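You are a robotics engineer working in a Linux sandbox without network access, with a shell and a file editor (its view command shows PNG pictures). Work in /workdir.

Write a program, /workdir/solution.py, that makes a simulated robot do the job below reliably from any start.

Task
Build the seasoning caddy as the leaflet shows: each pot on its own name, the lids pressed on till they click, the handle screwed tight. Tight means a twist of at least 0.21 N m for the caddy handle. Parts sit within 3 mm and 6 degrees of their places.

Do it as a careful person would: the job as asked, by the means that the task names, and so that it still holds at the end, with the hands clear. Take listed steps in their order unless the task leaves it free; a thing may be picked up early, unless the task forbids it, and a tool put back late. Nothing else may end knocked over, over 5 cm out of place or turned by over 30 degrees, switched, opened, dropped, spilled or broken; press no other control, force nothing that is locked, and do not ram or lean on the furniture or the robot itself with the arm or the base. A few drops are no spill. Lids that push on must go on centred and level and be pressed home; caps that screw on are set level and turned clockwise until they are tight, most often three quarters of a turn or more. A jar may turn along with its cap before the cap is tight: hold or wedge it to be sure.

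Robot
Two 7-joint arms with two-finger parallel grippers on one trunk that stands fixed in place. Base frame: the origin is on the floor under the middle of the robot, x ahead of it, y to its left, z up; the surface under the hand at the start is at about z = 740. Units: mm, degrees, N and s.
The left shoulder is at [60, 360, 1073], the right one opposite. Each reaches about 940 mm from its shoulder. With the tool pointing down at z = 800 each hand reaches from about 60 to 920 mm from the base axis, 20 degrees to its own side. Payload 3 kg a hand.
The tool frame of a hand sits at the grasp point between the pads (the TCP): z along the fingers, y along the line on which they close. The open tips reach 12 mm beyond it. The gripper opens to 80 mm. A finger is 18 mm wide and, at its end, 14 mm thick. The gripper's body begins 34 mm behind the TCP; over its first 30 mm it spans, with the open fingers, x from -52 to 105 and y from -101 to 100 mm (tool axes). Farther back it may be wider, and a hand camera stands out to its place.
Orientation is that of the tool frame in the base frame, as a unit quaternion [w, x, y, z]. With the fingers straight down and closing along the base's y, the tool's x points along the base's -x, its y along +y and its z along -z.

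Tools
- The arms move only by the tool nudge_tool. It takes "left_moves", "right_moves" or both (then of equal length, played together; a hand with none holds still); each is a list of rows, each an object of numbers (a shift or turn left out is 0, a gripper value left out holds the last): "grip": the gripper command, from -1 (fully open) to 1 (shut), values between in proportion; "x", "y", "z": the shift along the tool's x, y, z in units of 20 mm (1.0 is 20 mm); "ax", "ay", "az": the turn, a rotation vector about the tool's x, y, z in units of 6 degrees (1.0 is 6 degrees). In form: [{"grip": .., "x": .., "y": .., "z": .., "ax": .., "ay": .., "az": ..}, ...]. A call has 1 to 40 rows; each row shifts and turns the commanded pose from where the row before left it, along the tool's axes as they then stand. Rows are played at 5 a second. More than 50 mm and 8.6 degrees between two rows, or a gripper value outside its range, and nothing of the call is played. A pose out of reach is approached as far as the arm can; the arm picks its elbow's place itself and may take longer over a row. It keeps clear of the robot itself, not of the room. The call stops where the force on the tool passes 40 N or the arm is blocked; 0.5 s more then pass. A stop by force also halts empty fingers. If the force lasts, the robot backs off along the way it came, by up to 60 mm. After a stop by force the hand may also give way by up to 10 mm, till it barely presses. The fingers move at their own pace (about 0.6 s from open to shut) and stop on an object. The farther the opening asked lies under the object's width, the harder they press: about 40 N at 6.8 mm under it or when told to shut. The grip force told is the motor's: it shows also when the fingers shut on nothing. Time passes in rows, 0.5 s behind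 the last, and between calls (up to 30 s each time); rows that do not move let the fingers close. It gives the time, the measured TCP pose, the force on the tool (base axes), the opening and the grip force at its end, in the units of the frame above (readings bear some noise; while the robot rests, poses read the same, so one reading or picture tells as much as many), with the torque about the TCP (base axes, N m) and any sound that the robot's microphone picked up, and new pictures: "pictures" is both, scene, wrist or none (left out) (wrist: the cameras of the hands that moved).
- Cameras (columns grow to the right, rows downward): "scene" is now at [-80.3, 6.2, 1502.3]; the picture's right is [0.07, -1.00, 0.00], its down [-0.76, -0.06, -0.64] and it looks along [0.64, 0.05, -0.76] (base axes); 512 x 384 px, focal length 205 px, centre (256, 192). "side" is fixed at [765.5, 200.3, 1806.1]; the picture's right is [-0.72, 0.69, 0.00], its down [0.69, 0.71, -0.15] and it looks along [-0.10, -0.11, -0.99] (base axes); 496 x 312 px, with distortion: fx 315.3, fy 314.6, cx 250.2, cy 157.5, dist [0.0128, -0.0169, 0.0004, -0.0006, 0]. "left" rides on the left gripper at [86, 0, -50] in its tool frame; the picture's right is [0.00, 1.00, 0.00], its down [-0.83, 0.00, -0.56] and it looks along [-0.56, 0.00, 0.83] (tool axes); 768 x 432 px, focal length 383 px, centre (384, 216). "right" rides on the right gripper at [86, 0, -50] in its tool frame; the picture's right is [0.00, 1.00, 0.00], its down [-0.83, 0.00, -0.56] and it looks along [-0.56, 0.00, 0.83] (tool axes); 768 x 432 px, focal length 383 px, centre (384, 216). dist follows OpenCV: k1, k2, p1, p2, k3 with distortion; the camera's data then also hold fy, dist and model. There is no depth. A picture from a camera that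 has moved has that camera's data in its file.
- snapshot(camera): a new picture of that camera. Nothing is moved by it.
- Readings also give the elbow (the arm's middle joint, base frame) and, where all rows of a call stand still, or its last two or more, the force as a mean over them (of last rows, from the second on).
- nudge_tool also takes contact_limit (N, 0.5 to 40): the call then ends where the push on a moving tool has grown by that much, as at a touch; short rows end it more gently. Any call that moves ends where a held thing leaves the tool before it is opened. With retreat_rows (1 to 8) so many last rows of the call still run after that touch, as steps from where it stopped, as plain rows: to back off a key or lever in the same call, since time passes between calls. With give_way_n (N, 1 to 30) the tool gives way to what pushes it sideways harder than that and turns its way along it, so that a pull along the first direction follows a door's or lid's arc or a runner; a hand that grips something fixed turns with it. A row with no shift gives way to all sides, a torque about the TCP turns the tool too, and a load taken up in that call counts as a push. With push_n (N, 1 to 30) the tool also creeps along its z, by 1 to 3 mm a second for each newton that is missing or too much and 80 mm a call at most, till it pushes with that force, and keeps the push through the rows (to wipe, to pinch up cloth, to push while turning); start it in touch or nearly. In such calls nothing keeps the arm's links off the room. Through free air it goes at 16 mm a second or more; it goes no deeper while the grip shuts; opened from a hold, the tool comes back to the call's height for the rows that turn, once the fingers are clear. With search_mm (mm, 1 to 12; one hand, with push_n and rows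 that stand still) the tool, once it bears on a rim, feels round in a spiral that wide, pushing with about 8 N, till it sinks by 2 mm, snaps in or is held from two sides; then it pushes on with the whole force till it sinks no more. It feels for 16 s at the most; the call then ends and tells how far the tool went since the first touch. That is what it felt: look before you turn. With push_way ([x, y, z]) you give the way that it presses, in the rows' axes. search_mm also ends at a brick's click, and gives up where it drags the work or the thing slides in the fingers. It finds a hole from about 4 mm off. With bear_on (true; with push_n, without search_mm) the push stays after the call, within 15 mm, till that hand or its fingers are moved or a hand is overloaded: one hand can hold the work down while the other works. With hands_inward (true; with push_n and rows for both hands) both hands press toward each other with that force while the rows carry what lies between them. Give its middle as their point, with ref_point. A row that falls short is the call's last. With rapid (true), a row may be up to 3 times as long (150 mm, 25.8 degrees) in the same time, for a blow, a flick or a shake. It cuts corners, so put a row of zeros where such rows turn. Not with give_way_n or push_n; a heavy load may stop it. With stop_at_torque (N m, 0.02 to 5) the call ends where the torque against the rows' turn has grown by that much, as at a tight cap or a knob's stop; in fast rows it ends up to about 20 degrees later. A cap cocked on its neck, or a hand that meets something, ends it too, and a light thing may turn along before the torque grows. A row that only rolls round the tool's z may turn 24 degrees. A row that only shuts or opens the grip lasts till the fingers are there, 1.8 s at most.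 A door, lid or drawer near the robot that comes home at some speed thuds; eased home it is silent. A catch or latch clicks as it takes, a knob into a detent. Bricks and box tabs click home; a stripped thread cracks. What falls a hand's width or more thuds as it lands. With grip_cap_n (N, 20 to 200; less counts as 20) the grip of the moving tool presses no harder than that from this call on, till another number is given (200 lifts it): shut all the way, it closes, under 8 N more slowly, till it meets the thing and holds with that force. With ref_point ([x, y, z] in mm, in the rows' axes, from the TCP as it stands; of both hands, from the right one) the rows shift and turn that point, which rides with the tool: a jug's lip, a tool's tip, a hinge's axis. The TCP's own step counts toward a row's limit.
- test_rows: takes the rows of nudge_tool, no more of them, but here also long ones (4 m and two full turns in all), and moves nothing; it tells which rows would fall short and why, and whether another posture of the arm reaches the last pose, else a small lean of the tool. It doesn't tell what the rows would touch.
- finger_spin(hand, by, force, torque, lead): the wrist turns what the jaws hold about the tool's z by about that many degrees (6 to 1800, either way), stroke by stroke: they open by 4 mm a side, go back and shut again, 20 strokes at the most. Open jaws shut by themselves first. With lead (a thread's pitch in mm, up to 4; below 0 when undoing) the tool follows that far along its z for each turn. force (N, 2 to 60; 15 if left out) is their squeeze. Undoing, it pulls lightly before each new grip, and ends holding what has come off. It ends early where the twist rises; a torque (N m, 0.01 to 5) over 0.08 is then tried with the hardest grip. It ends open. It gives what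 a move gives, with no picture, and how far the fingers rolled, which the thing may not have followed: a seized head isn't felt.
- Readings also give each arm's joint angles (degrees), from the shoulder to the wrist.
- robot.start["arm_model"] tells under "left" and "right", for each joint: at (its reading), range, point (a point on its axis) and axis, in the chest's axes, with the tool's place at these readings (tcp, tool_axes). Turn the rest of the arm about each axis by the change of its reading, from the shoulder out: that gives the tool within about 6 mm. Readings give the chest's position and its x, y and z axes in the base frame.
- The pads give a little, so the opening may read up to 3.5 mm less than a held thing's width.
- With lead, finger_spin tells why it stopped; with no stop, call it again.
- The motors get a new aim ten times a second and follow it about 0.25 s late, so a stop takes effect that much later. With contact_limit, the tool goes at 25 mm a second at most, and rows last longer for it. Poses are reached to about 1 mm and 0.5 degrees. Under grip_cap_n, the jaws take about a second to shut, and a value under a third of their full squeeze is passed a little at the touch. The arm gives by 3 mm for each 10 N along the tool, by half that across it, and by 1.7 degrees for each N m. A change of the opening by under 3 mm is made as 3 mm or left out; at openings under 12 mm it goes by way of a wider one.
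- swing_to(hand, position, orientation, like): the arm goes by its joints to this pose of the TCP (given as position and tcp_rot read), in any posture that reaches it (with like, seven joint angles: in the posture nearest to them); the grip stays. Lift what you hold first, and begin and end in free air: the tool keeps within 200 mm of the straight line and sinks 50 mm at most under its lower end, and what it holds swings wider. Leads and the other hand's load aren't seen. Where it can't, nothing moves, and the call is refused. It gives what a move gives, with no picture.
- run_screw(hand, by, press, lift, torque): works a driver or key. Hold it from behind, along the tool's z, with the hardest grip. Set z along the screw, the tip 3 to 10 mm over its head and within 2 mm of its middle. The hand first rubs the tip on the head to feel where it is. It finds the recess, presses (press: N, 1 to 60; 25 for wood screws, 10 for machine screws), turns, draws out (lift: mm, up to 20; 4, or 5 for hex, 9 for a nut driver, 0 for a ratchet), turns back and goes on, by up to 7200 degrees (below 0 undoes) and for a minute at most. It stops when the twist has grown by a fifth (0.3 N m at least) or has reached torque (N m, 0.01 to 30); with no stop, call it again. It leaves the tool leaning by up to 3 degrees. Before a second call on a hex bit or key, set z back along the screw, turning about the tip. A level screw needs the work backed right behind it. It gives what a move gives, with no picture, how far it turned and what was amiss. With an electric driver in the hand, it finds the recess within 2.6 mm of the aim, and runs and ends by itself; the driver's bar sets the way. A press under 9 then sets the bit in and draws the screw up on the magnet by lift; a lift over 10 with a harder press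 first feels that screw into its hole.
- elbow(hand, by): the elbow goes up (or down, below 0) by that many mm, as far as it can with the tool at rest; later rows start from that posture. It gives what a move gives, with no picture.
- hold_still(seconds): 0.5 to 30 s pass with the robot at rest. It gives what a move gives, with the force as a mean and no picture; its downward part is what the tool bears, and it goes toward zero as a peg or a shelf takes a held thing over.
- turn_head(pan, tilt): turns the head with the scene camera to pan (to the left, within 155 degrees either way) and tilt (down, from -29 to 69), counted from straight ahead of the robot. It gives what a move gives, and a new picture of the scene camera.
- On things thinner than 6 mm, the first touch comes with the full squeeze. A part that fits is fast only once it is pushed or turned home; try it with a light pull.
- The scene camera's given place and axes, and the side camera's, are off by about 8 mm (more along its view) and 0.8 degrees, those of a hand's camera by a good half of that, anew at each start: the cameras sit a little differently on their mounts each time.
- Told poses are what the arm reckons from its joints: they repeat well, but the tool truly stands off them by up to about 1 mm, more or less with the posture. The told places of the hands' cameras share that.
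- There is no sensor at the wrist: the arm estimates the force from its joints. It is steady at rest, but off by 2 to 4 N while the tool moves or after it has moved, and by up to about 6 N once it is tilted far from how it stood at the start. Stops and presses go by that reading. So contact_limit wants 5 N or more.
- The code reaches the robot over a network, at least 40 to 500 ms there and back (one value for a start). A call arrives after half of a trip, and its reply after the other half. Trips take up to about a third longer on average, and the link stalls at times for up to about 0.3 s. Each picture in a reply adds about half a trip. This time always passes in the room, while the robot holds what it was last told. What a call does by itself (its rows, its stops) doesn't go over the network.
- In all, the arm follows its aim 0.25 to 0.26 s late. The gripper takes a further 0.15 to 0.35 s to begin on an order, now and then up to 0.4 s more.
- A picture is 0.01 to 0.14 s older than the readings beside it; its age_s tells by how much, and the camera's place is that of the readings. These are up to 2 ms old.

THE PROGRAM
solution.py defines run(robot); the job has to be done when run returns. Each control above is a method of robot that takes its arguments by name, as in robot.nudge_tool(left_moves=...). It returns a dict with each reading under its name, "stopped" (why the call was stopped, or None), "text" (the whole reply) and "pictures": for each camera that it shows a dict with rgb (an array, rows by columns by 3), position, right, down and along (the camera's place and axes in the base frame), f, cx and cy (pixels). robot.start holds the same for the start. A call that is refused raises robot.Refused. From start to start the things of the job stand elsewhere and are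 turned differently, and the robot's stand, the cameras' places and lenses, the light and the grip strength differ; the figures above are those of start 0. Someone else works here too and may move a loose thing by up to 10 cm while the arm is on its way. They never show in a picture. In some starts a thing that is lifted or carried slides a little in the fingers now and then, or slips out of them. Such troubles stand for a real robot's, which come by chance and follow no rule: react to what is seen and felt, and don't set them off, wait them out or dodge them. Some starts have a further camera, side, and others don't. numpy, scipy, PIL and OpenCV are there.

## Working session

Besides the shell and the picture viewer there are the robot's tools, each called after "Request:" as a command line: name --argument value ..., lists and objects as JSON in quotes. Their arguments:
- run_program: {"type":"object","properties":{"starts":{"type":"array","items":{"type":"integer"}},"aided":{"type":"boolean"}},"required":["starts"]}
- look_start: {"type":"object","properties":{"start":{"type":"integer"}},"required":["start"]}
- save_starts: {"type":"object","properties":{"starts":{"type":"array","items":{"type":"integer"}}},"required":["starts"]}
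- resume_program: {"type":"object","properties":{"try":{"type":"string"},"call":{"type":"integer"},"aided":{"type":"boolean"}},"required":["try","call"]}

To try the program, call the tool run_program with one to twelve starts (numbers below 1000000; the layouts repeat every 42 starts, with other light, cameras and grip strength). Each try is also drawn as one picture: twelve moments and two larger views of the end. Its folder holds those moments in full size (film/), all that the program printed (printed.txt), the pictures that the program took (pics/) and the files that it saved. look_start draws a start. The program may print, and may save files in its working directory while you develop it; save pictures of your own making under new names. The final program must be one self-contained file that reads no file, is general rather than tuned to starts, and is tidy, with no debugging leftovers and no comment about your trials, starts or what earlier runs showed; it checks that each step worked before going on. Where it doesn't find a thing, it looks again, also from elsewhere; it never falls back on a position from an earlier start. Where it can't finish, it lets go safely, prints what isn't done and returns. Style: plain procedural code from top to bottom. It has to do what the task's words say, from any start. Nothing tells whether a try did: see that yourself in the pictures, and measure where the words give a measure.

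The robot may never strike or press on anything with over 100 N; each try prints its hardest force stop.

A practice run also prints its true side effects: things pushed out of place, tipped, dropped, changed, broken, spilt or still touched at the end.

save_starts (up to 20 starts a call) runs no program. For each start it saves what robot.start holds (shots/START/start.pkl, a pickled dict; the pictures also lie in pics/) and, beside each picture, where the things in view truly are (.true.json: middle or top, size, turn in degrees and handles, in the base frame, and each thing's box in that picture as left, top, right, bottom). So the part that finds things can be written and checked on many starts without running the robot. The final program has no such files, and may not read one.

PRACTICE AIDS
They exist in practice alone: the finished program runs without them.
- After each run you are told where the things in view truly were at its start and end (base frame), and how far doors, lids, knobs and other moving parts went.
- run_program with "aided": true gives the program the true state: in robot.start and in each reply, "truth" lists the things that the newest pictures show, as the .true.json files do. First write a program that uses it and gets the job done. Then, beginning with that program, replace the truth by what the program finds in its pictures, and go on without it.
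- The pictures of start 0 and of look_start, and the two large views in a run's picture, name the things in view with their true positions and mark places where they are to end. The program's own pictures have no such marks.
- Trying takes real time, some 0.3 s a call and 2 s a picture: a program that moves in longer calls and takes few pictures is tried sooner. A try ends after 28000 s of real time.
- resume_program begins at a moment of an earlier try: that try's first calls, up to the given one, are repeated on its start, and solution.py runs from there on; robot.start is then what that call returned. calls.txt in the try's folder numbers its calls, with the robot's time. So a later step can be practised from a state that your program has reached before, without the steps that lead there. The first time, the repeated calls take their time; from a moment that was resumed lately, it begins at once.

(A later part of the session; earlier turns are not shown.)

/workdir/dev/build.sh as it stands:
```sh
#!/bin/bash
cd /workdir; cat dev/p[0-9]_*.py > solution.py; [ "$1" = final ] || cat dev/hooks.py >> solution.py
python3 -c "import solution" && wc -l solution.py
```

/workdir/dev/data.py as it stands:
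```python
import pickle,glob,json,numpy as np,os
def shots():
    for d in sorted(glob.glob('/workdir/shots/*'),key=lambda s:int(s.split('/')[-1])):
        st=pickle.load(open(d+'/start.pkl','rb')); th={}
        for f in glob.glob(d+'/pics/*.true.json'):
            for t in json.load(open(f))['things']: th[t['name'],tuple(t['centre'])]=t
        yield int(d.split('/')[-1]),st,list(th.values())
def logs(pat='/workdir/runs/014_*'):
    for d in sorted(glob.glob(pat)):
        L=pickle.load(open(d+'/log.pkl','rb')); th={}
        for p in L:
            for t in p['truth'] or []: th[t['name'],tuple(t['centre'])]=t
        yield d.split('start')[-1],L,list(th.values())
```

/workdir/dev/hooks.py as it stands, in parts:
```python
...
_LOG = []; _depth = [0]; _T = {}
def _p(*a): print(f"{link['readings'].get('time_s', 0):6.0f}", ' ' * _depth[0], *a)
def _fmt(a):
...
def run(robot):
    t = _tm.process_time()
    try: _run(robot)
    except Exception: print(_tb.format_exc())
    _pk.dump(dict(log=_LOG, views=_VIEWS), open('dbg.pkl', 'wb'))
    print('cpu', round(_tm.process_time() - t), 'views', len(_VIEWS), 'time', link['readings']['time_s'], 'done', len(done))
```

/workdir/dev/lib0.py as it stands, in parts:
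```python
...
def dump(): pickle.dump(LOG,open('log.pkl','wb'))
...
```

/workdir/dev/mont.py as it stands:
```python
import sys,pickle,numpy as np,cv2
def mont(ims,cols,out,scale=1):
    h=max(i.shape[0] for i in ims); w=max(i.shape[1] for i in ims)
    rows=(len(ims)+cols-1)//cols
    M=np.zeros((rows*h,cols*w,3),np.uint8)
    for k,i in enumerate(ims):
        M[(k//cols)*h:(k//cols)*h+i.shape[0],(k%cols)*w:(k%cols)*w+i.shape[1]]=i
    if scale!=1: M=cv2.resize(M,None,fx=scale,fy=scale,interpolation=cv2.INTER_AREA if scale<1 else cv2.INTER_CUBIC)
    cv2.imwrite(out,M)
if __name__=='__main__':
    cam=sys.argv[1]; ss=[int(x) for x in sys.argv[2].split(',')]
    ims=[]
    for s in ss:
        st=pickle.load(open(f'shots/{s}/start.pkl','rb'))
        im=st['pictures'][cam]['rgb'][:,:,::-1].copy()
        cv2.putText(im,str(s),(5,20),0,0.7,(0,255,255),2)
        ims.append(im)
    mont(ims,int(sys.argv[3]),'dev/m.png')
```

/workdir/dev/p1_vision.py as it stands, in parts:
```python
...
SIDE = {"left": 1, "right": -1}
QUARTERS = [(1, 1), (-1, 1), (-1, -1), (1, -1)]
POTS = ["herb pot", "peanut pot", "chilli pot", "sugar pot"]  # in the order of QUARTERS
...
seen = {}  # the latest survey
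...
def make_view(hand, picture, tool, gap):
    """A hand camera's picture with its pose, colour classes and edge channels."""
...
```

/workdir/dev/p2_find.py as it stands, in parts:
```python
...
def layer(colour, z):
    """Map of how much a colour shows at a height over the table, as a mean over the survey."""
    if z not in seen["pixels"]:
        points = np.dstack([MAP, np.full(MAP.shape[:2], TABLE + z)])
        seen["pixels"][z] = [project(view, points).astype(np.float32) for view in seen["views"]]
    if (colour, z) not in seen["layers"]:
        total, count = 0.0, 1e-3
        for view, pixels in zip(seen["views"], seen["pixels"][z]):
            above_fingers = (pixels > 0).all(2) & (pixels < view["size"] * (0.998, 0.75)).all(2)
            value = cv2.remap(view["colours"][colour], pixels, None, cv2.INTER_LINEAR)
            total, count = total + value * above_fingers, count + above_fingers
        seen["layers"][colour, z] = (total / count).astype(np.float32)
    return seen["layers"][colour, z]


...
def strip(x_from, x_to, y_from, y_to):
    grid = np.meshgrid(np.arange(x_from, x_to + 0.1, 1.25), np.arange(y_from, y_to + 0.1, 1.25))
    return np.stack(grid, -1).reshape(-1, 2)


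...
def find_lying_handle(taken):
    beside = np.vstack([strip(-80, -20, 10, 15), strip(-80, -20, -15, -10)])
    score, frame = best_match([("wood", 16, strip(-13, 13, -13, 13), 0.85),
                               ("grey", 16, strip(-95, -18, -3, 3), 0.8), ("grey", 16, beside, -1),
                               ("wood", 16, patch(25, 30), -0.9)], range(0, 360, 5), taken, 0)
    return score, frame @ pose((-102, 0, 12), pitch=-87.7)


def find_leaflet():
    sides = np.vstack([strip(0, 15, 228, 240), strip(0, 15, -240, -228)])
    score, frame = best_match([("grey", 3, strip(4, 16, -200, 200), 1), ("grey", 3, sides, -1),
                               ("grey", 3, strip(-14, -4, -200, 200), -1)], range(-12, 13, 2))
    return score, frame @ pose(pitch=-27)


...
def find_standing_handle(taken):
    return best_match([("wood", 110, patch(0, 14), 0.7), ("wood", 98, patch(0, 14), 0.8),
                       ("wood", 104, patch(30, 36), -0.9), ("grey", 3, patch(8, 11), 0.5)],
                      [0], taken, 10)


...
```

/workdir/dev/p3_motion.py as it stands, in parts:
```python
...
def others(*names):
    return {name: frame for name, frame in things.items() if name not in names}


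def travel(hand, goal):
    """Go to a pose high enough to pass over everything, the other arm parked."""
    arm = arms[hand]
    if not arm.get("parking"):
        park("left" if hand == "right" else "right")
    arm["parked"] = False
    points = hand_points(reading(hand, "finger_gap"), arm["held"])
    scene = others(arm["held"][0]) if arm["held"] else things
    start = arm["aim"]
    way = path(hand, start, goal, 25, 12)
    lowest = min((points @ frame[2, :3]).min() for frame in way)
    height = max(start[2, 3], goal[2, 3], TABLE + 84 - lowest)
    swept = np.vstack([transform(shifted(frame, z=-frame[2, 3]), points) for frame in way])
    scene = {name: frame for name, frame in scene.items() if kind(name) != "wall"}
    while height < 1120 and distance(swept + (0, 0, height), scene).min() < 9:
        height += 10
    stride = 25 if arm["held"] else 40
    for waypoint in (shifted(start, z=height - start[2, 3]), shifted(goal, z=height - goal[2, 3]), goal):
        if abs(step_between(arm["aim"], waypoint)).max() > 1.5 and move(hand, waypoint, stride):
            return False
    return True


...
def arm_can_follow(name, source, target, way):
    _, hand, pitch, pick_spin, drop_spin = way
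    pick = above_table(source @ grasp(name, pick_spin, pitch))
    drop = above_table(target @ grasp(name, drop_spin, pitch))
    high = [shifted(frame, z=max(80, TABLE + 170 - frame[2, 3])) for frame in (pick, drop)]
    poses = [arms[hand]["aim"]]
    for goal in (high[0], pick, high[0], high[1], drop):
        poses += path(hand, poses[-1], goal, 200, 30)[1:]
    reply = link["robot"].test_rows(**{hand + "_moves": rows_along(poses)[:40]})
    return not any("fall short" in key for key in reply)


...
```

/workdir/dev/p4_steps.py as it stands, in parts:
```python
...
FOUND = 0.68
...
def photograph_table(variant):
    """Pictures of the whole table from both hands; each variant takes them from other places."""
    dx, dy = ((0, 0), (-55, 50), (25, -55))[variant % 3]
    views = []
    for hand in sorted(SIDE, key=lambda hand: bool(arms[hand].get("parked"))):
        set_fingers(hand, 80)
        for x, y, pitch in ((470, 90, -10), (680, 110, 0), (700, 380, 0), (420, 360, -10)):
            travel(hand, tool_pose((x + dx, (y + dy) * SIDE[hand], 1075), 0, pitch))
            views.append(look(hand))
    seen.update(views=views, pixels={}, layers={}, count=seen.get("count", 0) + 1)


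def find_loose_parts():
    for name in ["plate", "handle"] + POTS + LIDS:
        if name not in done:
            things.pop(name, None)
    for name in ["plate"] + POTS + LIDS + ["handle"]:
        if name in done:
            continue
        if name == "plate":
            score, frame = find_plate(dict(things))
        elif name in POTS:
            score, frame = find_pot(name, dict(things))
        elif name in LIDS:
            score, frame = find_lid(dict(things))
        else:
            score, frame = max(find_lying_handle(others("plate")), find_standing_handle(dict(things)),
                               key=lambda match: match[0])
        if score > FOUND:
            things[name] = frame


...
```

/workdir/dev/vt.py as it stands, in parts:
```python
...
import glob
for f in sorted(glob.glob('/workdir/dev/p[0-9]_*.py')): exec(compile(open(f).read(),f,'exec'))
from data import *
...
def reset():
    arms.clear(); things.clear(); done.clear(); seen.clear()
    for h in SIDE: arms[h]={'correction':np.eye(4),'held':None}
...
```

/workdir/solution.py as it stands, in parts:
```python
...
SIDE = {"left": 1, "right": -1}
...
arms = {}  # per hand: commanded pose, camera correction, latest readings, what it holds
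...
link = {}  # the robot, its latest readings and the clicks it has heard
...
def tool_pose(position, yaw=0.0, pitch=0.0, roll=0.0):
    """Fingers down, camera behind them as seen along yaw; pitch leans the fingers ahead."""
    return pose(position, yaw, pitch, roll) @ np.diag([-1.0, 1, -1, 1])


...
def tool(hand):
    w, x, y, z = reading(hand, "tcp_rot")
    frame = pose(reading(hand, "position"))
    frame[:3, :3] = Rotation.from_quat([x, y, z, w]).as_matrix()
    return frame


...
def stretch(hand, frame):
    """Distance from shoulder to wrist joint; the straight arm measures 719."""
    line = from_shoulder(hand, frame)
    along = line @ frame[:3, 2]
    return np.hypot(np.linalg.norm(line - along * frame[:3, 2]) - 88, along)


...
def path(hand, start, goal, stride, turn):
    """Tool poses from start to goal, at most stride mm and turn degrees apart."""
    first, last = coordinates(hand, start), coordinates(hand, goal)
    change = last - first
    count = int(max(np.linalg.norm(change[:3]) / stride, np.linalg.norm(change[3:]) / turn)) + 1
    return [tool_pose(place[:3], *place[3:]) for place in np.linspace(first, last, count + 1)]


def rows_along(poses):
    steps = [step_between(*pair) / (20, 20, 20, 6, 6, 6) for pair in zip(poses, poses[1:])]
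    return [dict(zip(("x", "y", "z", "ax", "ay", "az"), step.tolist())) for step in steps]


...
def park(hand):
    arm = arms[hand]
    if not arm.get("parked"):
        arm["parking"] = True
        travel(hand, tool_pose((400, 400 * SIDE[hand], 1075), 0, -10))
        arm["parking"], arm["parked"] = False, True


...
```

Request:
run_program --starts '[7]' --aided true

```text
start 7: the program ran to its end; ended at 514 s after 357 calls; force stops 0; side effects: none; picture: runs/015_start7/film.png
truly, at the start (base frame, mm): caddy base middle [720.0, 19.0, 766.0], turned -79.0 degrees; caddy well plate middle [680.0, -270.0, 755.0], turned -90.0 degrees; chilli seasoning pot middle [742.0, 252.0, 775.0], turned 159.0 degrees; sugar seasoning pot middle [526.0, 75.0, 775.0], turned 19.0 degrees; peanut seasoning pot middle [643.0, 265.0, 775.0], turned -122.0 degrees; herb seasoning pot middle [683.0, 364.0, 775.0], turned 95.0 degrees; seasoning pot lid middle [541.0, -194.0, 754.0], turned -179.0 degrees; seasoning pot lid middle [526.0, -104.0, 754.0], turned -7.0 degrees; seasoning pot lid middle [817.0, -189.0, 754.0], turned -104.0 degrees; seasoning pot lid middle [852.0, -400.0, 754.0], turned -58.0 degrees; caddy handle middle [651.0, -149.0, 755.0], turned -166.0 degrees; wooden plate rest middle [680.0, -270.0, 747.0], turned -90.0 degrees; wooden peg stand middle [670.0, -405.0, 751.0], turned -90.0 degrees
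truly, at the end (base frame, mm): caddy base middle [719.0, 19.0, 766.0], turned -79.0 degrees; caddy well plate middle [719.0, 19.0, 777.0], turned 11.0 degrees; chilli seasoning pot middle [670.0, 51.0, 782.0], turned 141.0 degrees; sugar seasoning pot middle [685.0, -31.0, 782.0], turned 45.0 degrees; peanut seasoning pot middle [751.0, 68.0, 782.0], turned -110.0 degrees; herb seasoning pot middle [510.0, 221.0, 775.0], turned 80.0 degrees; seasoning pot lid middle [541.0, -194.0, 754.0], turned -179.0 degrees; seasoning pot lid middle [526.0, -104.0, 754.0], turned -7.0 degrees; seasoning pot lid middle [817.0, -189.0, 754.0], turned -104.0 degrees; seasoning pot lid middle [852.0, -400.0, 754.0], turned -58.0 degrees; caddy handle middle [651.0, -149.0, 755.0], turned -166.0 degrees; wooden peg stand middle [670.0, -405.0, 751.0], turned -90.0 degrees
5  [686.4 -30.6 803.7] F [-2.2, -2.1, 3.2] M 0.14 gap 65.0 0.1  
   468    measure  plate #34 q0.94 step [ 1.  -0.3 -0.1 -0.  -0.   0.1] at [719.   17.5 777.4] tilt 0.0 truth-est [-0.   1.5 -0.4] tilt 0
   468    measure  sugar pot #34 q0.73 step [-0.2 -0.7  0.9  0.2 -0.1  0. ] at [685.1 -31.8 782.9] tilt 0.2 truth-est [-0.1  0.8 -0.9] tilt 0
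   468   < in_place left = True
   468  < fit_part = True
   468  > fit_part chilli pot
   468   < choose_carry chilli pot = (0.43 left 0 345 45)
   468   > pick chilli pot (0.43 left 0 345 45)
   471      . l 1 -0.95 {'grip_cap_n': 200} [686.3 -30.8 878.6] F [-2.1, 1.4, 0.7] M 0.14 gap 78.3 0.0  
   474     measure  chilli pot #35 q1.00 step [ 0.2 -1.6 -0.2  0.   0.  -0. ] at [742.2 250.9 774.8] tilt 0.0 truth-est [-0.2  1.1  0.2] tilt 0
   474    < locate left = True
   482      . l 14  {'contact_limit': 7} [742.4 250.3 807.3] F [-2.7, -2.3, 3.4] M 0.05 gap 78.3 0.1  
   484      . l 8  {'contact_limit': 5} [742.2 250.6 798.1] F [-1.5, -1.8, 6.0] M 0.03 gap 78.3 0.0  
   486      . l 1 1.0  [742.3 250.6 798.3] F [-1.4, -1.8, 4.5] M 0.27 gap 53.6 32.1  
   488   < pick = True
   488   > insert chilli pot (0.43 left 0 345 45)
   488    inhand truth-model (tool axes) [-0.  -0.9 -0.1] tilt 0
   488    measure HELD chilli pot #36 q0.62 step [ 0.2 -1.5 -0.5  0.1 -0.2  0. ] at [741.9 249.4 804.4] tilt 0.3 truth-est [0.1 0.6 0.6] tilt 0
   493    inhand truth-model (tool axes) [ 0.5 -0.6 -0.4] tilt 0
   493    measure HELD chilli pot #37 q0.76 step [-0.5 -1.1 -0.3  0.   0.2  0. ] at [668.8  49.5 891.3] tilt 0.1 truth-est [0.2 0.5 0.7] tilt 0
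   493    measure  plate #37 q0.98 step [-0.5  0.3 -0.   0.  -0.   0.1] at [719.2  18.1 777.5] tilt 0.0 truth-est [-0.2  0.9 -0.5] tilt 0
   502       . l 21  {'contact_limit': 6} [670.6  51.3 805.3] F [-2.9, -1.3, 6.7] M 0.22 gap 53.6 32.0  
   502    < lower left = 0.03
   502   < insert = True
   503     . l 1   [670.6  51.2 805.3] F [-2.2, -1.7, 6.3] M 0.19 gap 53.6 32.0  
   505     . l 1 -0.625  [670.6  51.3 805.4] F [-2.2, -1.5, 3.2] M 0.19 gap 64.6 0.1  
   508    measure  plate #38 q0.97 step [ 0.2 -0.3 -0.1 -0.   0.  -0. ] at [718.9  17.9 777.4] tilt 0.0 truth-est [ 0.1  1.1 -0.4] tilt 0
   508    measure  chilli pot #38 q0.93 step [ 1.7  0.9 -0.   0.3 -0.3  0. ] at [670.6  49.6 782. ] tilt 0.4 truth-est [-0.6  1.4  0. ] tilt 0
   508   < in_place left = True
   508  < fit_part = True
Not in place: herb pot, lid 1, lid 2, lid 3, lid 4, handle
cpu 24 views 39 time 514.3 done 4
```

```bash
cd /workdir; cut -c1-230 runs/015_start7/printed.txt | head -150
```

```text
     1    . l 1 -1.0  [ 554.6  194.1 1078. ] F [-0.1, -0.1, -0.1] M -0.01 gap 80.2 0.1  
    18    . r 1 -1.0  [ 400.2 -399.7 1074.9] F [-0.7, 1.0, 0.8] M 0.24 gap 80.2 0.0  
    33  < find_leaflet = (0.98 <[892.5  -5.  740. ] y-4.0 t27.0>)
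    33  < find_base = (0.84 <[727.5  25.  740. ] y-78.0 t0.0>)
    43   measure  base #8 q0.97 step [ 0.  -6.1  2.9  0.5  0.2 -0.7] at [721.3  23.6 768.9] tilt 0.5 truth-est [-1.3 -4.6 -2.9] tilt 0
    48   measure  base #9 q1.00 step [ -0.1 -11.9   1.4  -0.5   0.2  -0.7] at [716.1  22.6 767.4] tilt 0.6 truth-est [ 3.9 -3.6 -1.4] tilt 0
    52   measure  base #10 q0.99 step [ 0.3 -5.7  2.   0.3  0.1 -0.7] at [721.9  23.5 768. ] tilt 0.3 truth-est [-1.9 -4.5 -2. ] tilt 0
    56   measure  base #11 q0.99 step [ 6.4 -4.3  2.   0.4 -0.4 -0.8] at [724.4  18.  768. ] tilt 0.5 truth-est [-4.4  1.  -2. ] tilt 0
    56  < calibrate right = True
    66   measure  base #12 q0.95 step [ 3.5  8.  -1.5  0.4 -0.1 -0.1] at [728.   17.4 764.5] tilt 0.5 truth-est [-8.   1.6  1.5] tilt 0
    71   measure  base #13 q0.99 step [-6.   4.5 -3.1 -0.1  0.  -0.1] at [723.   26.  762.9] tilt 0.1 truth-est [-3.  -7.   3.1] tilt 0
    75   measure  base #14 q0.94 step [ 3.9  8.8 -3.   0.4 -0.2 -0.1] at [728.9  17.2 763. ] tilt 0.4 truth-est [-8.9  1.8  3. ] tilt 0
    78   measure  base #15 q0.96 step [ 9.8 -0.2 -3.1  0.1 -0.6 -0. ] at [721.3   9.8 762.9] tilt 0.6 truth-est [-1.3  9.2  3.1] tilt 0
    78  < calibrate left = True
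    78  < find_plate {} = (0.98 <[ 680. -270.  754.] y0.0 t0.0>)
    78  < find_pot herb pot = (1.04 <[685.  362.5 740. ] y0.0 t0.0>)
    78  < find_pot peanut pot = (0.98 <[645. 265. 740.] y0.0 t0.0>)
    78  < find_pot chilli pot = (1.06 <[742.5 252.5 740. ] y0.0 t0.0>)
    78  < find_pot sugar pot = (0.98 <[527.5  75.  740. ] y0.0 t0.0>)
    78  < find_lid {} = (0.98 <[ 817.5 -187.5  740. ] y0.0 t0.0>)
    78  < find_lid {} = (0.98 <[ 540.  -192.5  740. ] y0.0 t0.0>)
    78  < find_lid {} = (0.98 <[ 525.  -102.5  740. ] y0.0 t0.0>)
    78  < find_lid {} = (0.97 <[ 850.  -397.5  740. ] y0.0 t0.0>)
    78  < find_lying_handle {} = (0.98 <[ 594.  -163.9  752. ] y15.0 t87.7>)
    78  < find_standing_handle {} = (1.01 <[ 602.5 -322.5  740. ] y0.0 t0.0>)
    78  > fit_part plate
    78   < choose_carry plate = None
    78    < choose_carry plate = (51.92 right -20 315 315)
    78   < choose_set_down plate = (<[ 450. -350.  740.] y7.1 t0.0> (51.92 right -20 315 315))
    78   > pick plate (51.92 right -20 315 315)
    88      . r 1 -1.0 {'grip_cap_n': 200} [ 400.6 -400.2 1075.4] F [-0.1, 1.1, -0.1] M 0.22 gap 80.2 0.1  
    98     measure  plate #16 q1.00 step [ 0.1  0.2 -0.7 -0.1 -0.  -0.1] at [ 680.1 -269.8  754.8] tilt 0.1 truth-est [-0.1 -0.2  0.2] tilt 0
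    98    < locate right = True
   107      . r 24  {'contact_limit': 7} [ 680.8 -270.6  764.4] F [-1.7, 0.2, 1.2] M 0.23 gap 80.2 0.0  
   109      . r 7  {'contact_limit': 5} [ 681.  -270.4  756.2] F [-1.3, 0.2, 1.4] M 0.27 gap 80.2 0.0  
   111      . r 1 1.0  [ 680.9 -270.3  756.3] F [-1.4, 0.3, 1.1] M 0.19 gap 65.0 31.9  
   113   < pick = True
   113   > set_down plate <[ 450. -350.  740.] y7.1 t0.0> (51.92 right -20 315 315)
   125       . r 13  {'contact_limit': 6} [ 450.5 -350.5  754.4] F [-0.3, 0.1, 1.6] M 0.39 gap 65.0 31.6 stopped in row 11 (right hand): the force on the tool changed by as much as was asked; the commanded pose now lies on the row
   125    < lower right = 0.39
   128      . r 1 -0.7124999999999999  [ 450.6 -350.5  755.2] F [0.4, 0.2, 0.8] M 0.39 gap 69.2 0.2  
   129      . r 1 -1.0  [ 450.5 -350.5  755.1] F [0.5, 0.1, 0.6] M 0.38 gap 80.2 0.0  
   131   < set_down = True
   131  < fit_part = True
   131  > fit_part plate
   131   < choose_carry plate = (3.46 right 0 315 135)
   131   > pick plate (3.46 right 0 315 135)
   132      . r 1 -1.0 {'grip_cap_n': 200} [ 450.8 -350.7  800.2] F [0.5, 0.0, -0.9] M 0.22 gap 80.2 0.0  
   135     measure  plate #17 q1.00 step [ 0.5 -0.2 -0.4 -0.  -0.  -0.2] at [ 450.5 -350.1  741.1] tilt 0.1 truth-est [-0.5  0.1 -0.1] tilt 0
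   135    < locate right = True
   144      . r 22  {'contact_limit': 7} [ 450.7 -350.2  760.3] F [-0.5, 0.4, 1.4] M 0.18 gap 80.2 0.1  
   147      . r 9  {'contact_limit': 5} [ 450.3 -350.2  752.3] F [0.3, 1.0, 0.8] M 0.07 gap 80.2 0.0 stopped in row 9 (right hand): the force on the tool changed by as much as was asked; the commanded pose now lies on the row's li
   150      . r 1 1.0  [ 450.  -349.8  753. ] F [0.2, 0.7, 0.0] M 0.18 gap 64.2 31.9  
   152   < pick = True
   152   > insert plate (3.46 right 0 315 135)
   152    inhand truth-model (tool axes) [ 0.2  0.2 -0.5] tilt 0
   152    measure HELD plate #18 q0.80 step [ 0.4  0.1 -0.2 -0.  -0.1 -0.1] at [ 450.4 -350.1  771.3] tilt 0.2 truth-est [-0.4  0.1  0.7] tilt 0
   160    inhand truth-model (tool axes) [ 0.1 -1.3 -1.3] tilt 0
   160    measure HELD plate #19 q0.77 step [ 0.3 -0.7  0.1  0.2  0.1  0.1] at [720.6  18.2 861.8] tilt 0.3 truth-est [ 0.4 -1.2  1.2] tilt 0
   160    measure  base #19 q0.97 step [-1.6 -0.2 -0.  -0.  -0.  -0.1] at [720.1  19.5 766. ] tilt 0.0 truth-est [-0.1 -0.5  0. ] tilt 0
   168       . r 12  {'contact_limit': 6} [719.6  20.  788.9] F [0.8, 0.7, 4.0] M 0.16 gap 64.2 31.4  
   168    < lower right = -0.60
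   168   < insert = True
   172     . r 1 -0.8875  [720.9  19.  789.9] F [-0.1, 2.3, 0.4] M 0.14 gap 75.2 0.1  
   176    measure  plate #20 q0.98 step [-1.4 -1.1 -0.6 -0.1  0.1  0. ] at [718.8  20.7 776.9] tilt 0.1 truth-est [ 0.2 -0.7  0.1] tilt 0
   176   < in_place right = True
   176  < fit_part = True
   176  > fit_part herb pot
   176    cannot follow (16.83 left 10 0 45)
   176    cannot follow (17.02 left 10 0 60)
   176    cannot follow (17.34 left 10 15 45)
   176    cannot follow (17.53 left 10 15 60)
   176    cannot follow (17.55 left 10 345 45)
   176    cannot follow (17.74 left 10 345 60)
   176    cannot follow (18.35 left 10 0 30)
   176    cannot follow (18.87 left 10 15 30)
   176   < choose_carry herb pot = None
   176    < choose_carry herb pot = (0.08 left 0 0 345)
   176   < choose_set_down herb pot = (<[510. 220. 740.] y0.0 t0.0> (0.08 left 0 0 345))
   176   > pick herb pot (0.08 left 0 0 345)
   180      . l 1 -0.95 {'grip_cap_n': 200} [ 399.5  399.4 1074.6] F [-0.6, 0.0, 0.3] M 0.13 gap 80.2 0.0  
   190     measure  herb pot #21 q1.00 step [-1.7 -0.1 -0.2  0.   0.  -0. ] at [683.3 362.4 774.8] tilt 0.0 truth-est [-0.3  1.6  0.2] tilt 0
   190    < locate left = True
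   197      . l 14  {'contact_limit': 7} [683.1 362.2 805.7] F [-0.3, -0.3, 4.5] M 0.13 gap 80.2 0.0  
   199      . l 7  {'contact_limit': 5} [683.5 362.2 798.6] F [-1.5, -2.0, 3.0] M 0.1 gap 80.2 0.0  
   201      . l 1 1.0  [683.5 362.4 798.5] F [-2.4, -1.6, 5.1] M 0.13 gap 54.0 32.3  
   204   < pick = True
   204   > set_down herb pot <[510. 220. 740.] y0.0 t0.0> (0.08 left 0 0 345)
   215       . l 14  {'contact_limit': 6} [510.1 219.7 798.6] F [-1.3, -1.3, 5.1] M 0.13 gap 54.0 31.9 stopped in row 12 (left hand): the force on the tool changed by as much as was asked; the commanded pose now lies on the row's 
   215    < lower left = -0.22
   218      . l 1 -0.44999999999999996  [510.1 219.7 799.1] F [-0.6, -2.1, 4.2] M 0.08 gap 57.8 0.1  
   219      . l 1 -0.75  [510.1 219.7 799.1] F [-0.7, -2.0, 4.2] M 0.06 gap 69.9 0.1  
   221   < set_down = True
   221  < fit_part = True
   221  > fit_part herb pot
   221    cannot follow (13.63 right 10 45 105)
   221    cannot follow (13.65 right 10 60 105)
   221    cannot follow (14.16 right 10 30 105)
   221    cannot follow (14.23 right 10 45 90)
   221    cannot follow (14.25 right 10 60 90)
   221    cannot follow (14.75 right 10 30 90)
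   221    cannot follow (14.77 right 10 45 120)
   221    cannot follow (14.79 right 10 60 120)
   221   < choose_carry herb pot = None
   221    < choose_carry herb pot = (0.15 left 0 345 345)
   221   < choose_set_down herb pot = (<[510. 220. 740.] y0.0 t0.0> (0.15 left 0 345 345))
   221   > pick herb pot (0.15 left 0 345 345)
   225      . l 1 -0.95 {'grip_cap_n': 200} [509.9 219.7 844.1] F [-1.1, -1.1, 2.3] M 0.12 gap 77.9 0.0  
   226     measure  herb pot #22 q1.00 step [ 0.6 -1.9 -0.   0.   0.  -0. ] at [510.1 218.  775. ] tilt 0.0 truth-est [-0.1  1.   0. ] tilt 0
   226    < locate left = True
   234      . l 14  {'contact_limit': 7} [510.5 217.7 805.7] F [-1.8, -2.0, 3.5] M 0.2 gap 77.9 0.0  
   236      . l 7  {'contact_limit': 5} [510.7 218.1 799. ] F [-0.7, -3.2, 3.1] M 0.11 gap 77.9 0.1  
   238      . l 1 1.0  [510.5 218.3 798.9] F [0.2, -1.5, 3.5] M 0.04 gap 54.0 32.3  
   240   < pick = True
   240   > set_down herb pot <[510. 220. 740.] y0.0 t0.0> (0.15 left 0 345 345)
   250       . l 13  {'contact_limit': 6} [510.6 219.9 798.8] F [-1.2, -0.4, 2.1] M 0.08 gap 54.0 32.5 stopped in row 11 (left hand): the force on the tool changed by as much as was asked; the commanded pose now lies on the row's 
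   250    < lower left = -0.22
   252      . l 1 -0.44999999999999996  [509.4 220.5 799.4] F [-1.3, -1.5, 0.2] M 0.02 gap 57.8 0.1  
   254      . l 1 -0.75  [509.3 220.5 799.3] F [-1.3, -1.6, 0.1] M 0.03 gap 69.9 0.1  
   256   < set_down = True
   256  < fit_part = True
   256  > fit_part herb pot
   256    cannot follow (13.63 right 10 45 105)
   256    cannot follow (13.65 right 10 60 105)
   256    cannot follow (14.16 right 10 30 105)
   256    cannot follow (14.23 right 10 45 90)
   256    cannot follow (14.25 right 10 60 90)
   256    cannot follow (14.75 right 10 30 90)
   256    cannot follow (14.77 right 10 45 120)
   256    cannot follow (14.79 right 10 60 120)
   256   < choose_carry herb pot = None
   256    < choose_carry herb pot = (0.15 left 0 345 345)
   256   < choose_set_down herb pot = (<[510. 220. 740.] y0.0 t0.0> (0.15 left 0 345 345))
   256   > pick herb pot (0.15 left 0 345 345)
   260      . l 1 -0.95 {'grip_cap_n': 200} [509.6 220.5 844.3] F [-1.8, -2.9, 2.1] M 0.16 gap 77.9 0.0  
   261     measure  herb pot #23 q1.00 step [-1.3 -1.1 -0.2  0.   0.  -0. ] at [508.5 219.3 774.8] tilt 0.0 truth-est [-0.5  1.7  0.2] tilt 0
   261    < locate left = True
   268      . l 14  {'contact_limit': 7} [508.8 218.6 805.9] F [-1.1, -3.2, 2.5] M 0.09 gap 77.9 0.2  
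   271      . l 7  {'contact_limit': 5} [509.1 218.7 798.2] F [-0.4, -2.5, 4.1] M 0.1 gap 77.9 0.0  
   273      . l 1 1.0  [509.  218.9 798.1] F [-0.6, -2.3, 4.5] M 0.13 gap 54.0 32.0  
   275   < pick = True
   275   > set_down herb pot <[510. 220. 740.] y0.0 t0.0> (0.15 left 0 345 345)
   284       . l 14  {'contact_limit': 6} [510.4 220.2 798.3] F [-0.6, -1.3, 4.5] M 0.05 gap 54.0 32.3 stopped in row 12 (left hand): the force on the tool changed by as much as was asked; the commanded pose now lies on the row's 
   284    < lower left = -0.06
   286      . l 1 -0.44999999999999996  [510.5 220.  798.5] F [-1.0, -1.0, 5.6] M 0.11 gap 57.8 0.0  
   287      . l 1 -0.75  [510.5 220.1 798.5] F [-1.0, -0.9, 5.7] M 0.1 gap 69.9 0.1  
   289   < set_down = True
   289  < fit_part = True
   289  > fit_part herb pot
   289    cannot follow (13.63 right 10 45 105)
```

```bash
cd /workdir; cat dev/p[0-9]_*.py > solution.py; cat >> solution.py <<'E'
def run(robot):
    link.update(robot=robot, readings=robot.start, clicks=0)
    for hand in SIDE:
        arms[hand] = {"aim": tool(hand), "correction": np.eye(4), "held": None}
    park('right'); park('left')
    h='right'
    for z in (765,805,915):
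      for pitch in (0,10,20,30):
        out=[]
        for r in (740,780,800,820,840,860,880):
            d=np.array([np.cos(.45),np.sin(.45)]); g=tool_pose((*(np.array([60,-360])+d*r),z),26,pitch)
            rep=robot.test_rows(right_moves=rows_along(path(h,arms[h]['aim'],g,200,30)))
            bad=[v for k,v in rep.items() if 'fall short' in k]
            out.append(f"{stretch(h,g):.0f}"+('!' if bad else ''))
            if bad: out.append(bad[0][:90]); break
        print(z,pitch,*out)
    print(rep)
    print(robot.test_rows(right_moves=[{'x':1}]))
E
```

```text
(no output)
```

Request:
run_program --starts '[7]' --aided true

```text
start 7: the program ran to its end; ended at 27 s after 76 calls; force stops 0; side effects: none; picture: runs/016_start7/film.png
truly, at the start (base frame, mm): caddy base middle [720.0, 19.0, 766.0], turned -79.0 degrees; caddy well plate middle [680.0, -270.0, 755.0], turned -90.0 degrees; chilli seasoning pot middle [742.0, 252.0, 775.0], turned 159.0 degrees; sugar seasoning pot middle [526.0, 75.0, 775.0], turned 19.0 degrees; peanut seasoning pot middle [643.0, 265.0, 775.0], turned -122.0 degrees; herb seasoning pot middle [683.0, 364.0, 775.0], turned 95.0 degrees; seasoning pot lid middle [541.0, -194.0, 754.0], turned -179.0 degrees; seasoning pot lid middle [526.0, -104.0, 754.0], turned -7.0 degrees; seasoning pot lid middle [817.0, -189.0, 754.0], turned -104.0 degrees; seasoning pot lid middle [852.0, -400.0, 754.0], turned -58.0 degrees; caddy handle middle [651.0, -149.0, 755.0], turned -166.0 degrees; wooden plate rest middle [680.0, -270.0, 747.0], turned -90.0 degrees; wooden peg stand middle [670.0, -405.0, 751.0], turned -90.0 degrees
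truly, at the end (base frame, mm): caddy base middle [720.0, 19.0, 766.0], turned -79.0 degrees; caddy well plate middle [680.0, -270.0, 755.0], turned -90.0 degrees; chilli seasoning pot middle [742.0, 252.0, 775.0], turned 159.0 degrees; sugar seasoning pot middle [526.0, 75.0, 775.0], turned 19.0 degrees; peanut seasoning pot middle [643.0, 265.0, 775.0], turned -122.0 degrees; herb seasoning pot middle [683.0, 364.0, 775.0], turned 95.0 degrees; seasoning pot lid middle [541.0, -194.0, 754.0], turned -179.0 degrees; seasoning pot lid middle [526.0, -104.0, 754.0], turned -7.0 degrees; seasoning pot lid middle [817.0, -189.0, 754.0], turned -104.0 degrees; seasoning pot lid middle [852.0, -400.0, 754.0], turned -58.0 degrees; caddy handle middle [651.0, -149.0, 755.0], turned -166.0 degrees; wooden peg stand middle [670.0, -405.0, 751.0], turned -90.0 degrees
740.0, 768.0]}, {'name': 'seasoning pot lid', 'centre': [817.0, -189.0, 754.0], 'size': [54.0, 54.0, 28.0], 'yaw': -104.0, 'tilt': 0, 'foot_top_z': [740.0, 768.0]}, {'name': 'seasoning pot lid', 'centre': [852.0, -400.0, 754.0], 'size': [54.0, 54.0, 28.0], 'yaw': -58.0, 'tilt': 0, 'foot_top_z': [740.0, 768.0]}, {'name': 'caddy handle', 'centre': [651.0, -149.0, 755.0], 'size': [32.0, 32.0, 117.0], 'yaw': -166.0, 'tilt': 88, 'foot_top_z': [736.0, 773.0]}, {'name': 'wooden peg stand', 'centre': [670.0, -405.0, 751.0], 'size': [60.0, 60.0, 23.0], 'yaw': -90.0, 'tilt': 0, 'foot_top_z': [740.0, 763.0]}], 'pictures': {}}
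{'stopped': None, 'text': 'every row is in reach', 'every row is in reach': '', 'truth': [{'name': 'caddy base', 'centre': [720.0, 19.0, 766.0], 'size': [168.0, 168.0, 52.0], 'yaw': -79.0, 'tilt': 0, 'foot_top_z': [740.0, 792.0]}, {'name': 'caddy well plate', 'centre': [680.0, -270.0, 755.0], 'size': [168.0, 168.0, 3.0], 'yaw': -90.0, 'tilt': 0, 'foot_top_z': [754.0, 757.0]}, {'name': 'chilli seasoning pot', 'centre': [742.0, 252.0, 775.0], 'size': [54.0, 54.0, 70.0], 'yaw': 159.0, 'tilt': 0, 'foot_top_z': [740.0, 810.0]}, {'name': 'sugar seasoning pot', 'centre': [526.0, 75.0, 775.0], 'size': [54.0, 54.0, 70.0], 'yaw': 19.0, 'tilt': 0, 'foot_top_z': [740.0, 810.0]}, {'name': 'peanut seasoning pot', 'centre': [643.0, 265.0, 775.0], 'size': [54.0, 54.0, 70.0], 'yaw': -122.0, 'tilt': 0, 'foot_top_z': [740.0, 810.0]}, {'name': 'herb seasoning pot', 'centre': [683.0, 364.0, 775.0], 'size': [54.0, 54.0, 70.0], 'yaw': 95.0, 'tilt': 0, 'foot_top_z': [740.0, 810.0]}, {'name': 'seasoning pot lid', 'centre': [541.0, -194.0, 754.0], 'size': [54.0, 54.0, 28.0], 'yaw': -179.0, 'tilt': 0, 'foot_top_z': [740.0, 768.0]}, {'name': 'seasoning pot lid', 'centre': [526.0, -104.0, 754.0], 'size': [54.0, 54.0, 28.0], 'yaw': -7.0, 'tilt': 0, 'foot_top_z': [740.0, 768.0]}, {'name': 'seasoning pot lid', 'centre': [817.0, -189.0, 754.0], 'size': [54.0, 54.0, 28.0], 'yaw': -104.0, 'tilt': 0, 'foot_top_z': [740.0, 768.0]}, {'name': 'seasoning pot lid', 'centre': [852.0, -400.0, 754.0], 'size': [54.0, 54.0, 28.0], 'yaw': -58.0, 'tilt': 0, 'foot_top_z': [740.0, 768.0]}, {'name': 'caddy handle', 'centre': [651.0, -149.0, 755.0], 'size': [32.0, 32.0, 117.0], 'yaw': -166.0, 'tilt': 88, 'foot_top_z': [736.0, 773.0]}, {'name': 'wooden peg stand', 'centre': [670.0, -405.0, 751.0], 'size': [60.0, 60.0, 23.0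], 'yaw': -90.0, 'tilt': 0, 'foot_top_z': [740.0, 763.0]}], 'pictures': {}}
```

```bash
cd /workdir; cut -c1-260 runs/016_start7/printed.txt
```

```text
765 0 660 699 719 739! row 4 (row 4: the arm is stretched; short by 24.0 mm and 1.0 degrees; no clear posture rea
765 10 629 668 688 708 727! row 4 (row 4: the arm is stretched; short by 9.0 mm and 0.0 degrees; no clear posture reac
765 20 604 643 662 682 701 721 741! row 4 (row 4: the arm is stretched; short by 25.0 mm and 1.0 degrees; no clear posture rea
765 30 586 625 644 663 683 702 721
805 0 655 695 715 735! row 4 (row 4: the arm is stretched; short by 18.0 mm and 1.0 degrees; no clear posture rea
805 10 622 662 682 702 722 742! row 4 (row 4: the arm is stretched; short by 27.0 mm and 1.0 degrees; no clear posture rea
805 20 596 635 655 675 694 714 734! row 4 (row 4: the arm is stretched; short by 18.0 mm and 1.0 degrees; no clear posture rea
805 30 576 615 634 654 673 693 713
915 0 654 694 714 734! row 3 (row 3: the arm is stretched; short by 17.0 mm and 1.0 degrees; no clear posture rea
915 10 618 658 678 698 718 738! row 4 (row 4: the arm is stretched; short by 24.0 mm and 1.0 degrees; no clear posture rea
915 20 587 627 647 667 687 707 727! row 4 (row 4: the arm is stretched; short by 9.0 mm and 1.0 degrees; no clear posture reac
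915 30 561 601 621 641 661 681 701
{'stopped': None, 'text': 'every row is in reach', 'every row is in reach': '', 'truth': [{'name': 'caddy base', 'centre': [720.0, 19.0, 766.0], 'size': [168.0, 168.0, 52.0], 'yaw': -79.0, 'tilt': 0, 'foot_top_z': [740.0, 792.0]}, {'name': 'caddy well plate', 
{'stopped': None, 'text': 'every row is in reach', 'every row is in reach': '', 'truth': [{'name': 'caddy base', 'centre': [720.0, 19.0, 766.0], 'size': [168.0, 168.0, 52.0], 'yaw': -79.0, 'tilt': 0, 'foot_top_z': [740.0, 792.0]}, {'name': 'caddy well plate', 
```

```bash
cd /workdir; cat >> dev/vt.py <<'E'
def load(run):
    D=pickle.load(open(glob.glob(f'/workdir/runs/{run}*')[0]+'/dbg.pkl','rb')); return D
def W(D,i,corr=None):
    d=D['views'][i]; p=dict(d['picture']); p['rgb']=cv2.imdecode(p['rgb'],1); h=d['hand']
    arms[h]['table colour']=d['table']; arms[h]['correction']=d['corr'] if corr is None else corr
    v=make_view(h,p,d['tool'],d['gap']); v['rgb']=p['rgb']; v['id']=i; return v
def use(D,ids):
    seen.update(views=[W(D,i) for i in ids],pixels={},layers={})
    for h in SIDE: arms[h]['correction']=[d['corr'] for d in D['views'] if d['hand']==h][-1]
COL=dict(table=(60,60,120),grey=(220,220,220),green=(0,200,0),yellow=(0,220,255),red=(0,0,255),wood=(200,60,0))
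def mapimg(z): return sum(layer(c,z)[...,None]*np.array(v) for c,v in COL.items()).astype(np.uint8)[::-1,::-1].copy()
E
cat > dev/t5.py <<'E'
exec(open('/workdir/dev/vt.py').read())
D=load('015'); reset(); use(D,range(8))
print([t for t in D['views'][1]['truth'] if 'leaf' in t['name']],find_leaflet())
ims=[mapimg(3),mapimg(69)]+[cv2.resize(v['rgb'][::-1,::-1,::-1],(640,360)) for v in seen['views']]
mont(ims,3,'/workdir/dev/m.png')
E
cd dev; python3 t5.py
```

```text
[{'name': 'caddy leaflet', 'centre': [982.0, -13.0, 873.0], 'size': [420.0, 193.0, 265.0], 'yaw': -93.0, 'tilt': 0, 'foot_top_z': [740.0, 1005.0]}] (np.float32(0.97830784), array([[  0.89,   0.07,   0.45, 887.5 ],
       [ -0.06,   1.  ,  -0.03,   0.  ],
       [ -0.45,   0.  ,   0.89, 740.  ],
       [  0.  ,   0.  ,   0.  ,   1.  ]]))
```

View /workdir/dev/m.png

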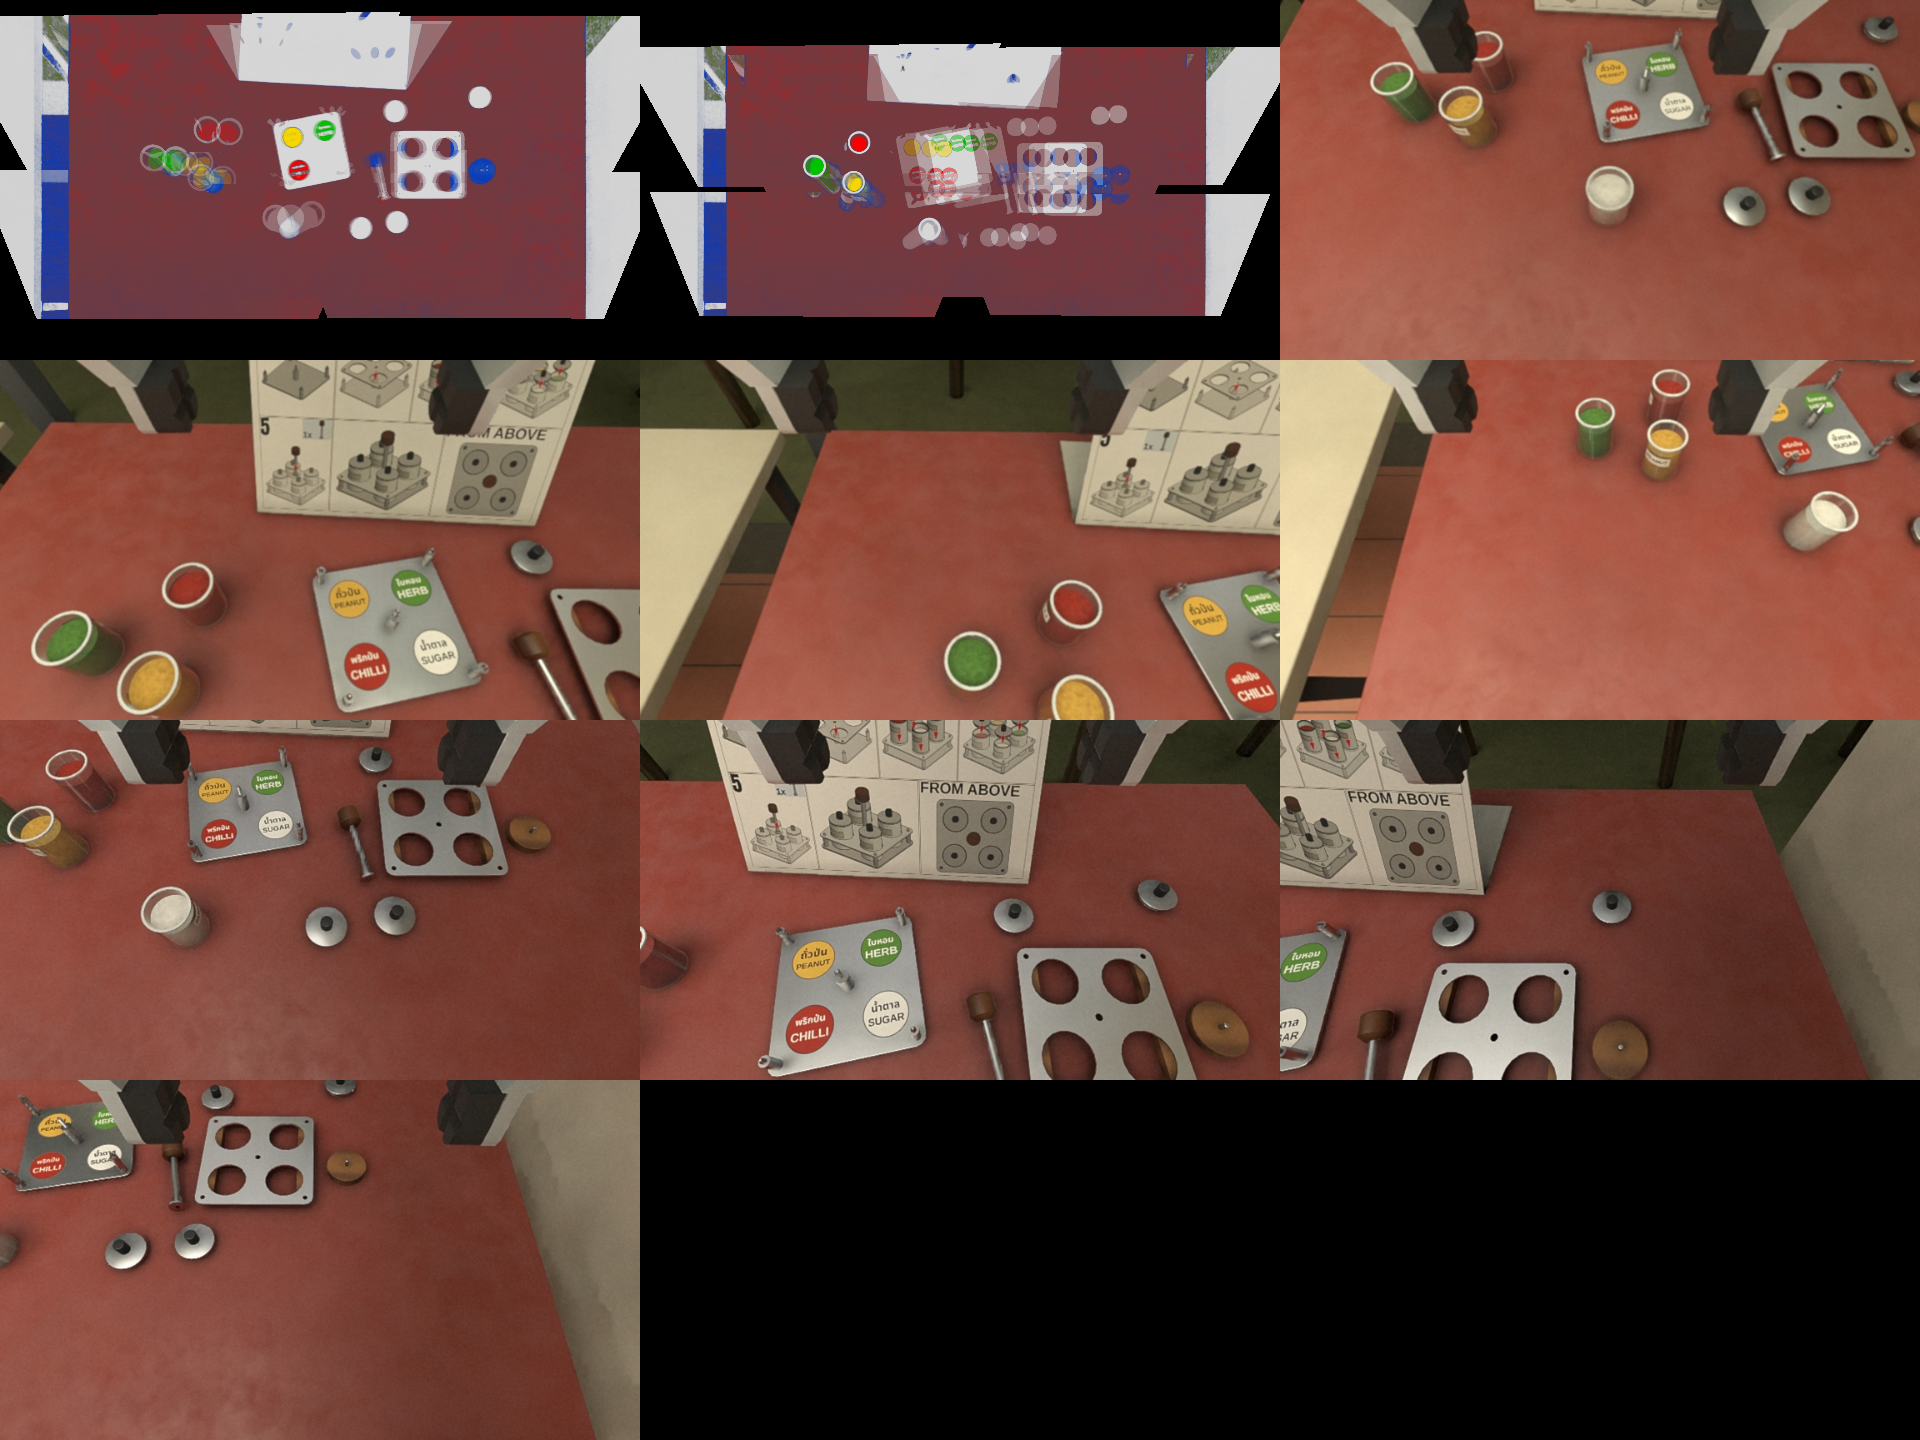

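```bash
cd /workdir; cat > dev/ed.py <<'E'
import glob
def rep(old,new,count=1):
    hits=[f for f in sorted(glob.glob('/workdir/dev/p[0-9]_*.py'))+['/workdir/dev/hooks.py'] if old in open(f).read()]
    assert hits,('not found',old[:80])
    s=open(hits[0]).read(); assert count==0 or s.count(old)==count,('count',s.count(old),old[:80])
    open(hits[0],'w').write(s.replace(old,new))
def fn(name,new):
    """replace a whole top-level function"""
    import re
    for f in sorted(glob.glob('/workdir/dev/p[0-9]_*.py')):
        s=open(f).read(); m=re.search(r'^def '+name+r'\(.*?(?=^\n\n\S|\Z)',s,re.S|re.M)
        if m:
            new=new.strip('\n')
            open(f,'w').write(s[:m.start()]+(new+'\n' if new else '')+(s[m.end():] if new else s[m.end():].lstrip('\n'))); return
    raise KeyError(name)
E
cd dev; python3 - <<'E'
from ed import *
rep('''            above_fingers = (pixels > 0).all(2) & (pixels < view["size"] * (0.998, 0.75)).all(2)
''','''            share = pixels / view["size"]
            shown = ((share > 0) & (share < 0.997)).all(2) & (
                (share[..., 1] < 0.75) | (abs(share[..., 0] - 0.5) < 0.13))
''')
rep('total + value * above_fingers, count + above_fingers','total + value * shown, count + shown')
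rep('((470, 90, -10), (680, 110, 0), (700, 380, 0), (420, 360, -10))','((460, 90, -8), (680, 110, 0), (675, 380, 0), (420, 360, -6))')
rep('np.vstack([strip(0, 15, 228, 240), strip(0, 15, -240, -228)])','np.vstack([strip(-2, 6, 217, 225), strip(-2, 6, -225, -217)])')
rep('''            score, frame = max(find_lying_handle(others("plate")), find_standing_handle(dict(things)),
                               key=lambda match: match[0])''','''            score, frame = find_lying_handle(others("plate"))
            if score < FOUND:
                score, frame = find_standing_handle(dict(things))''')
rep('''    _, hand, pitch, pick_spin, drop_spin = way
''','''    _, hand, pitch, pick_spin, drop_spin = way
    park(OTHER[hand])
''')
rep('park("left" if hand == "right" else "right")','park(OTHER[hand])')
rep('QUARTERS = [','OTHER = {"left": "right", "right": "left"}\nQUARTERS = [')
rep('''def _p(*a): print(''','''_OUT = []
def _p(*a): _OUT.append(' '.join(map(str, [f"{link['readings'].get('time_s', 0):6.0f}", ' ' * _depth[0], *a])))
def _p0(*a): print(''')
rep("    _pk.dump(","    open('trace.txt', 'w').write('\\n'.join(_OUT) + '\\n')\n    _pk.dump(")
E
./build.sh
```

```text
1211 solution.py
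```

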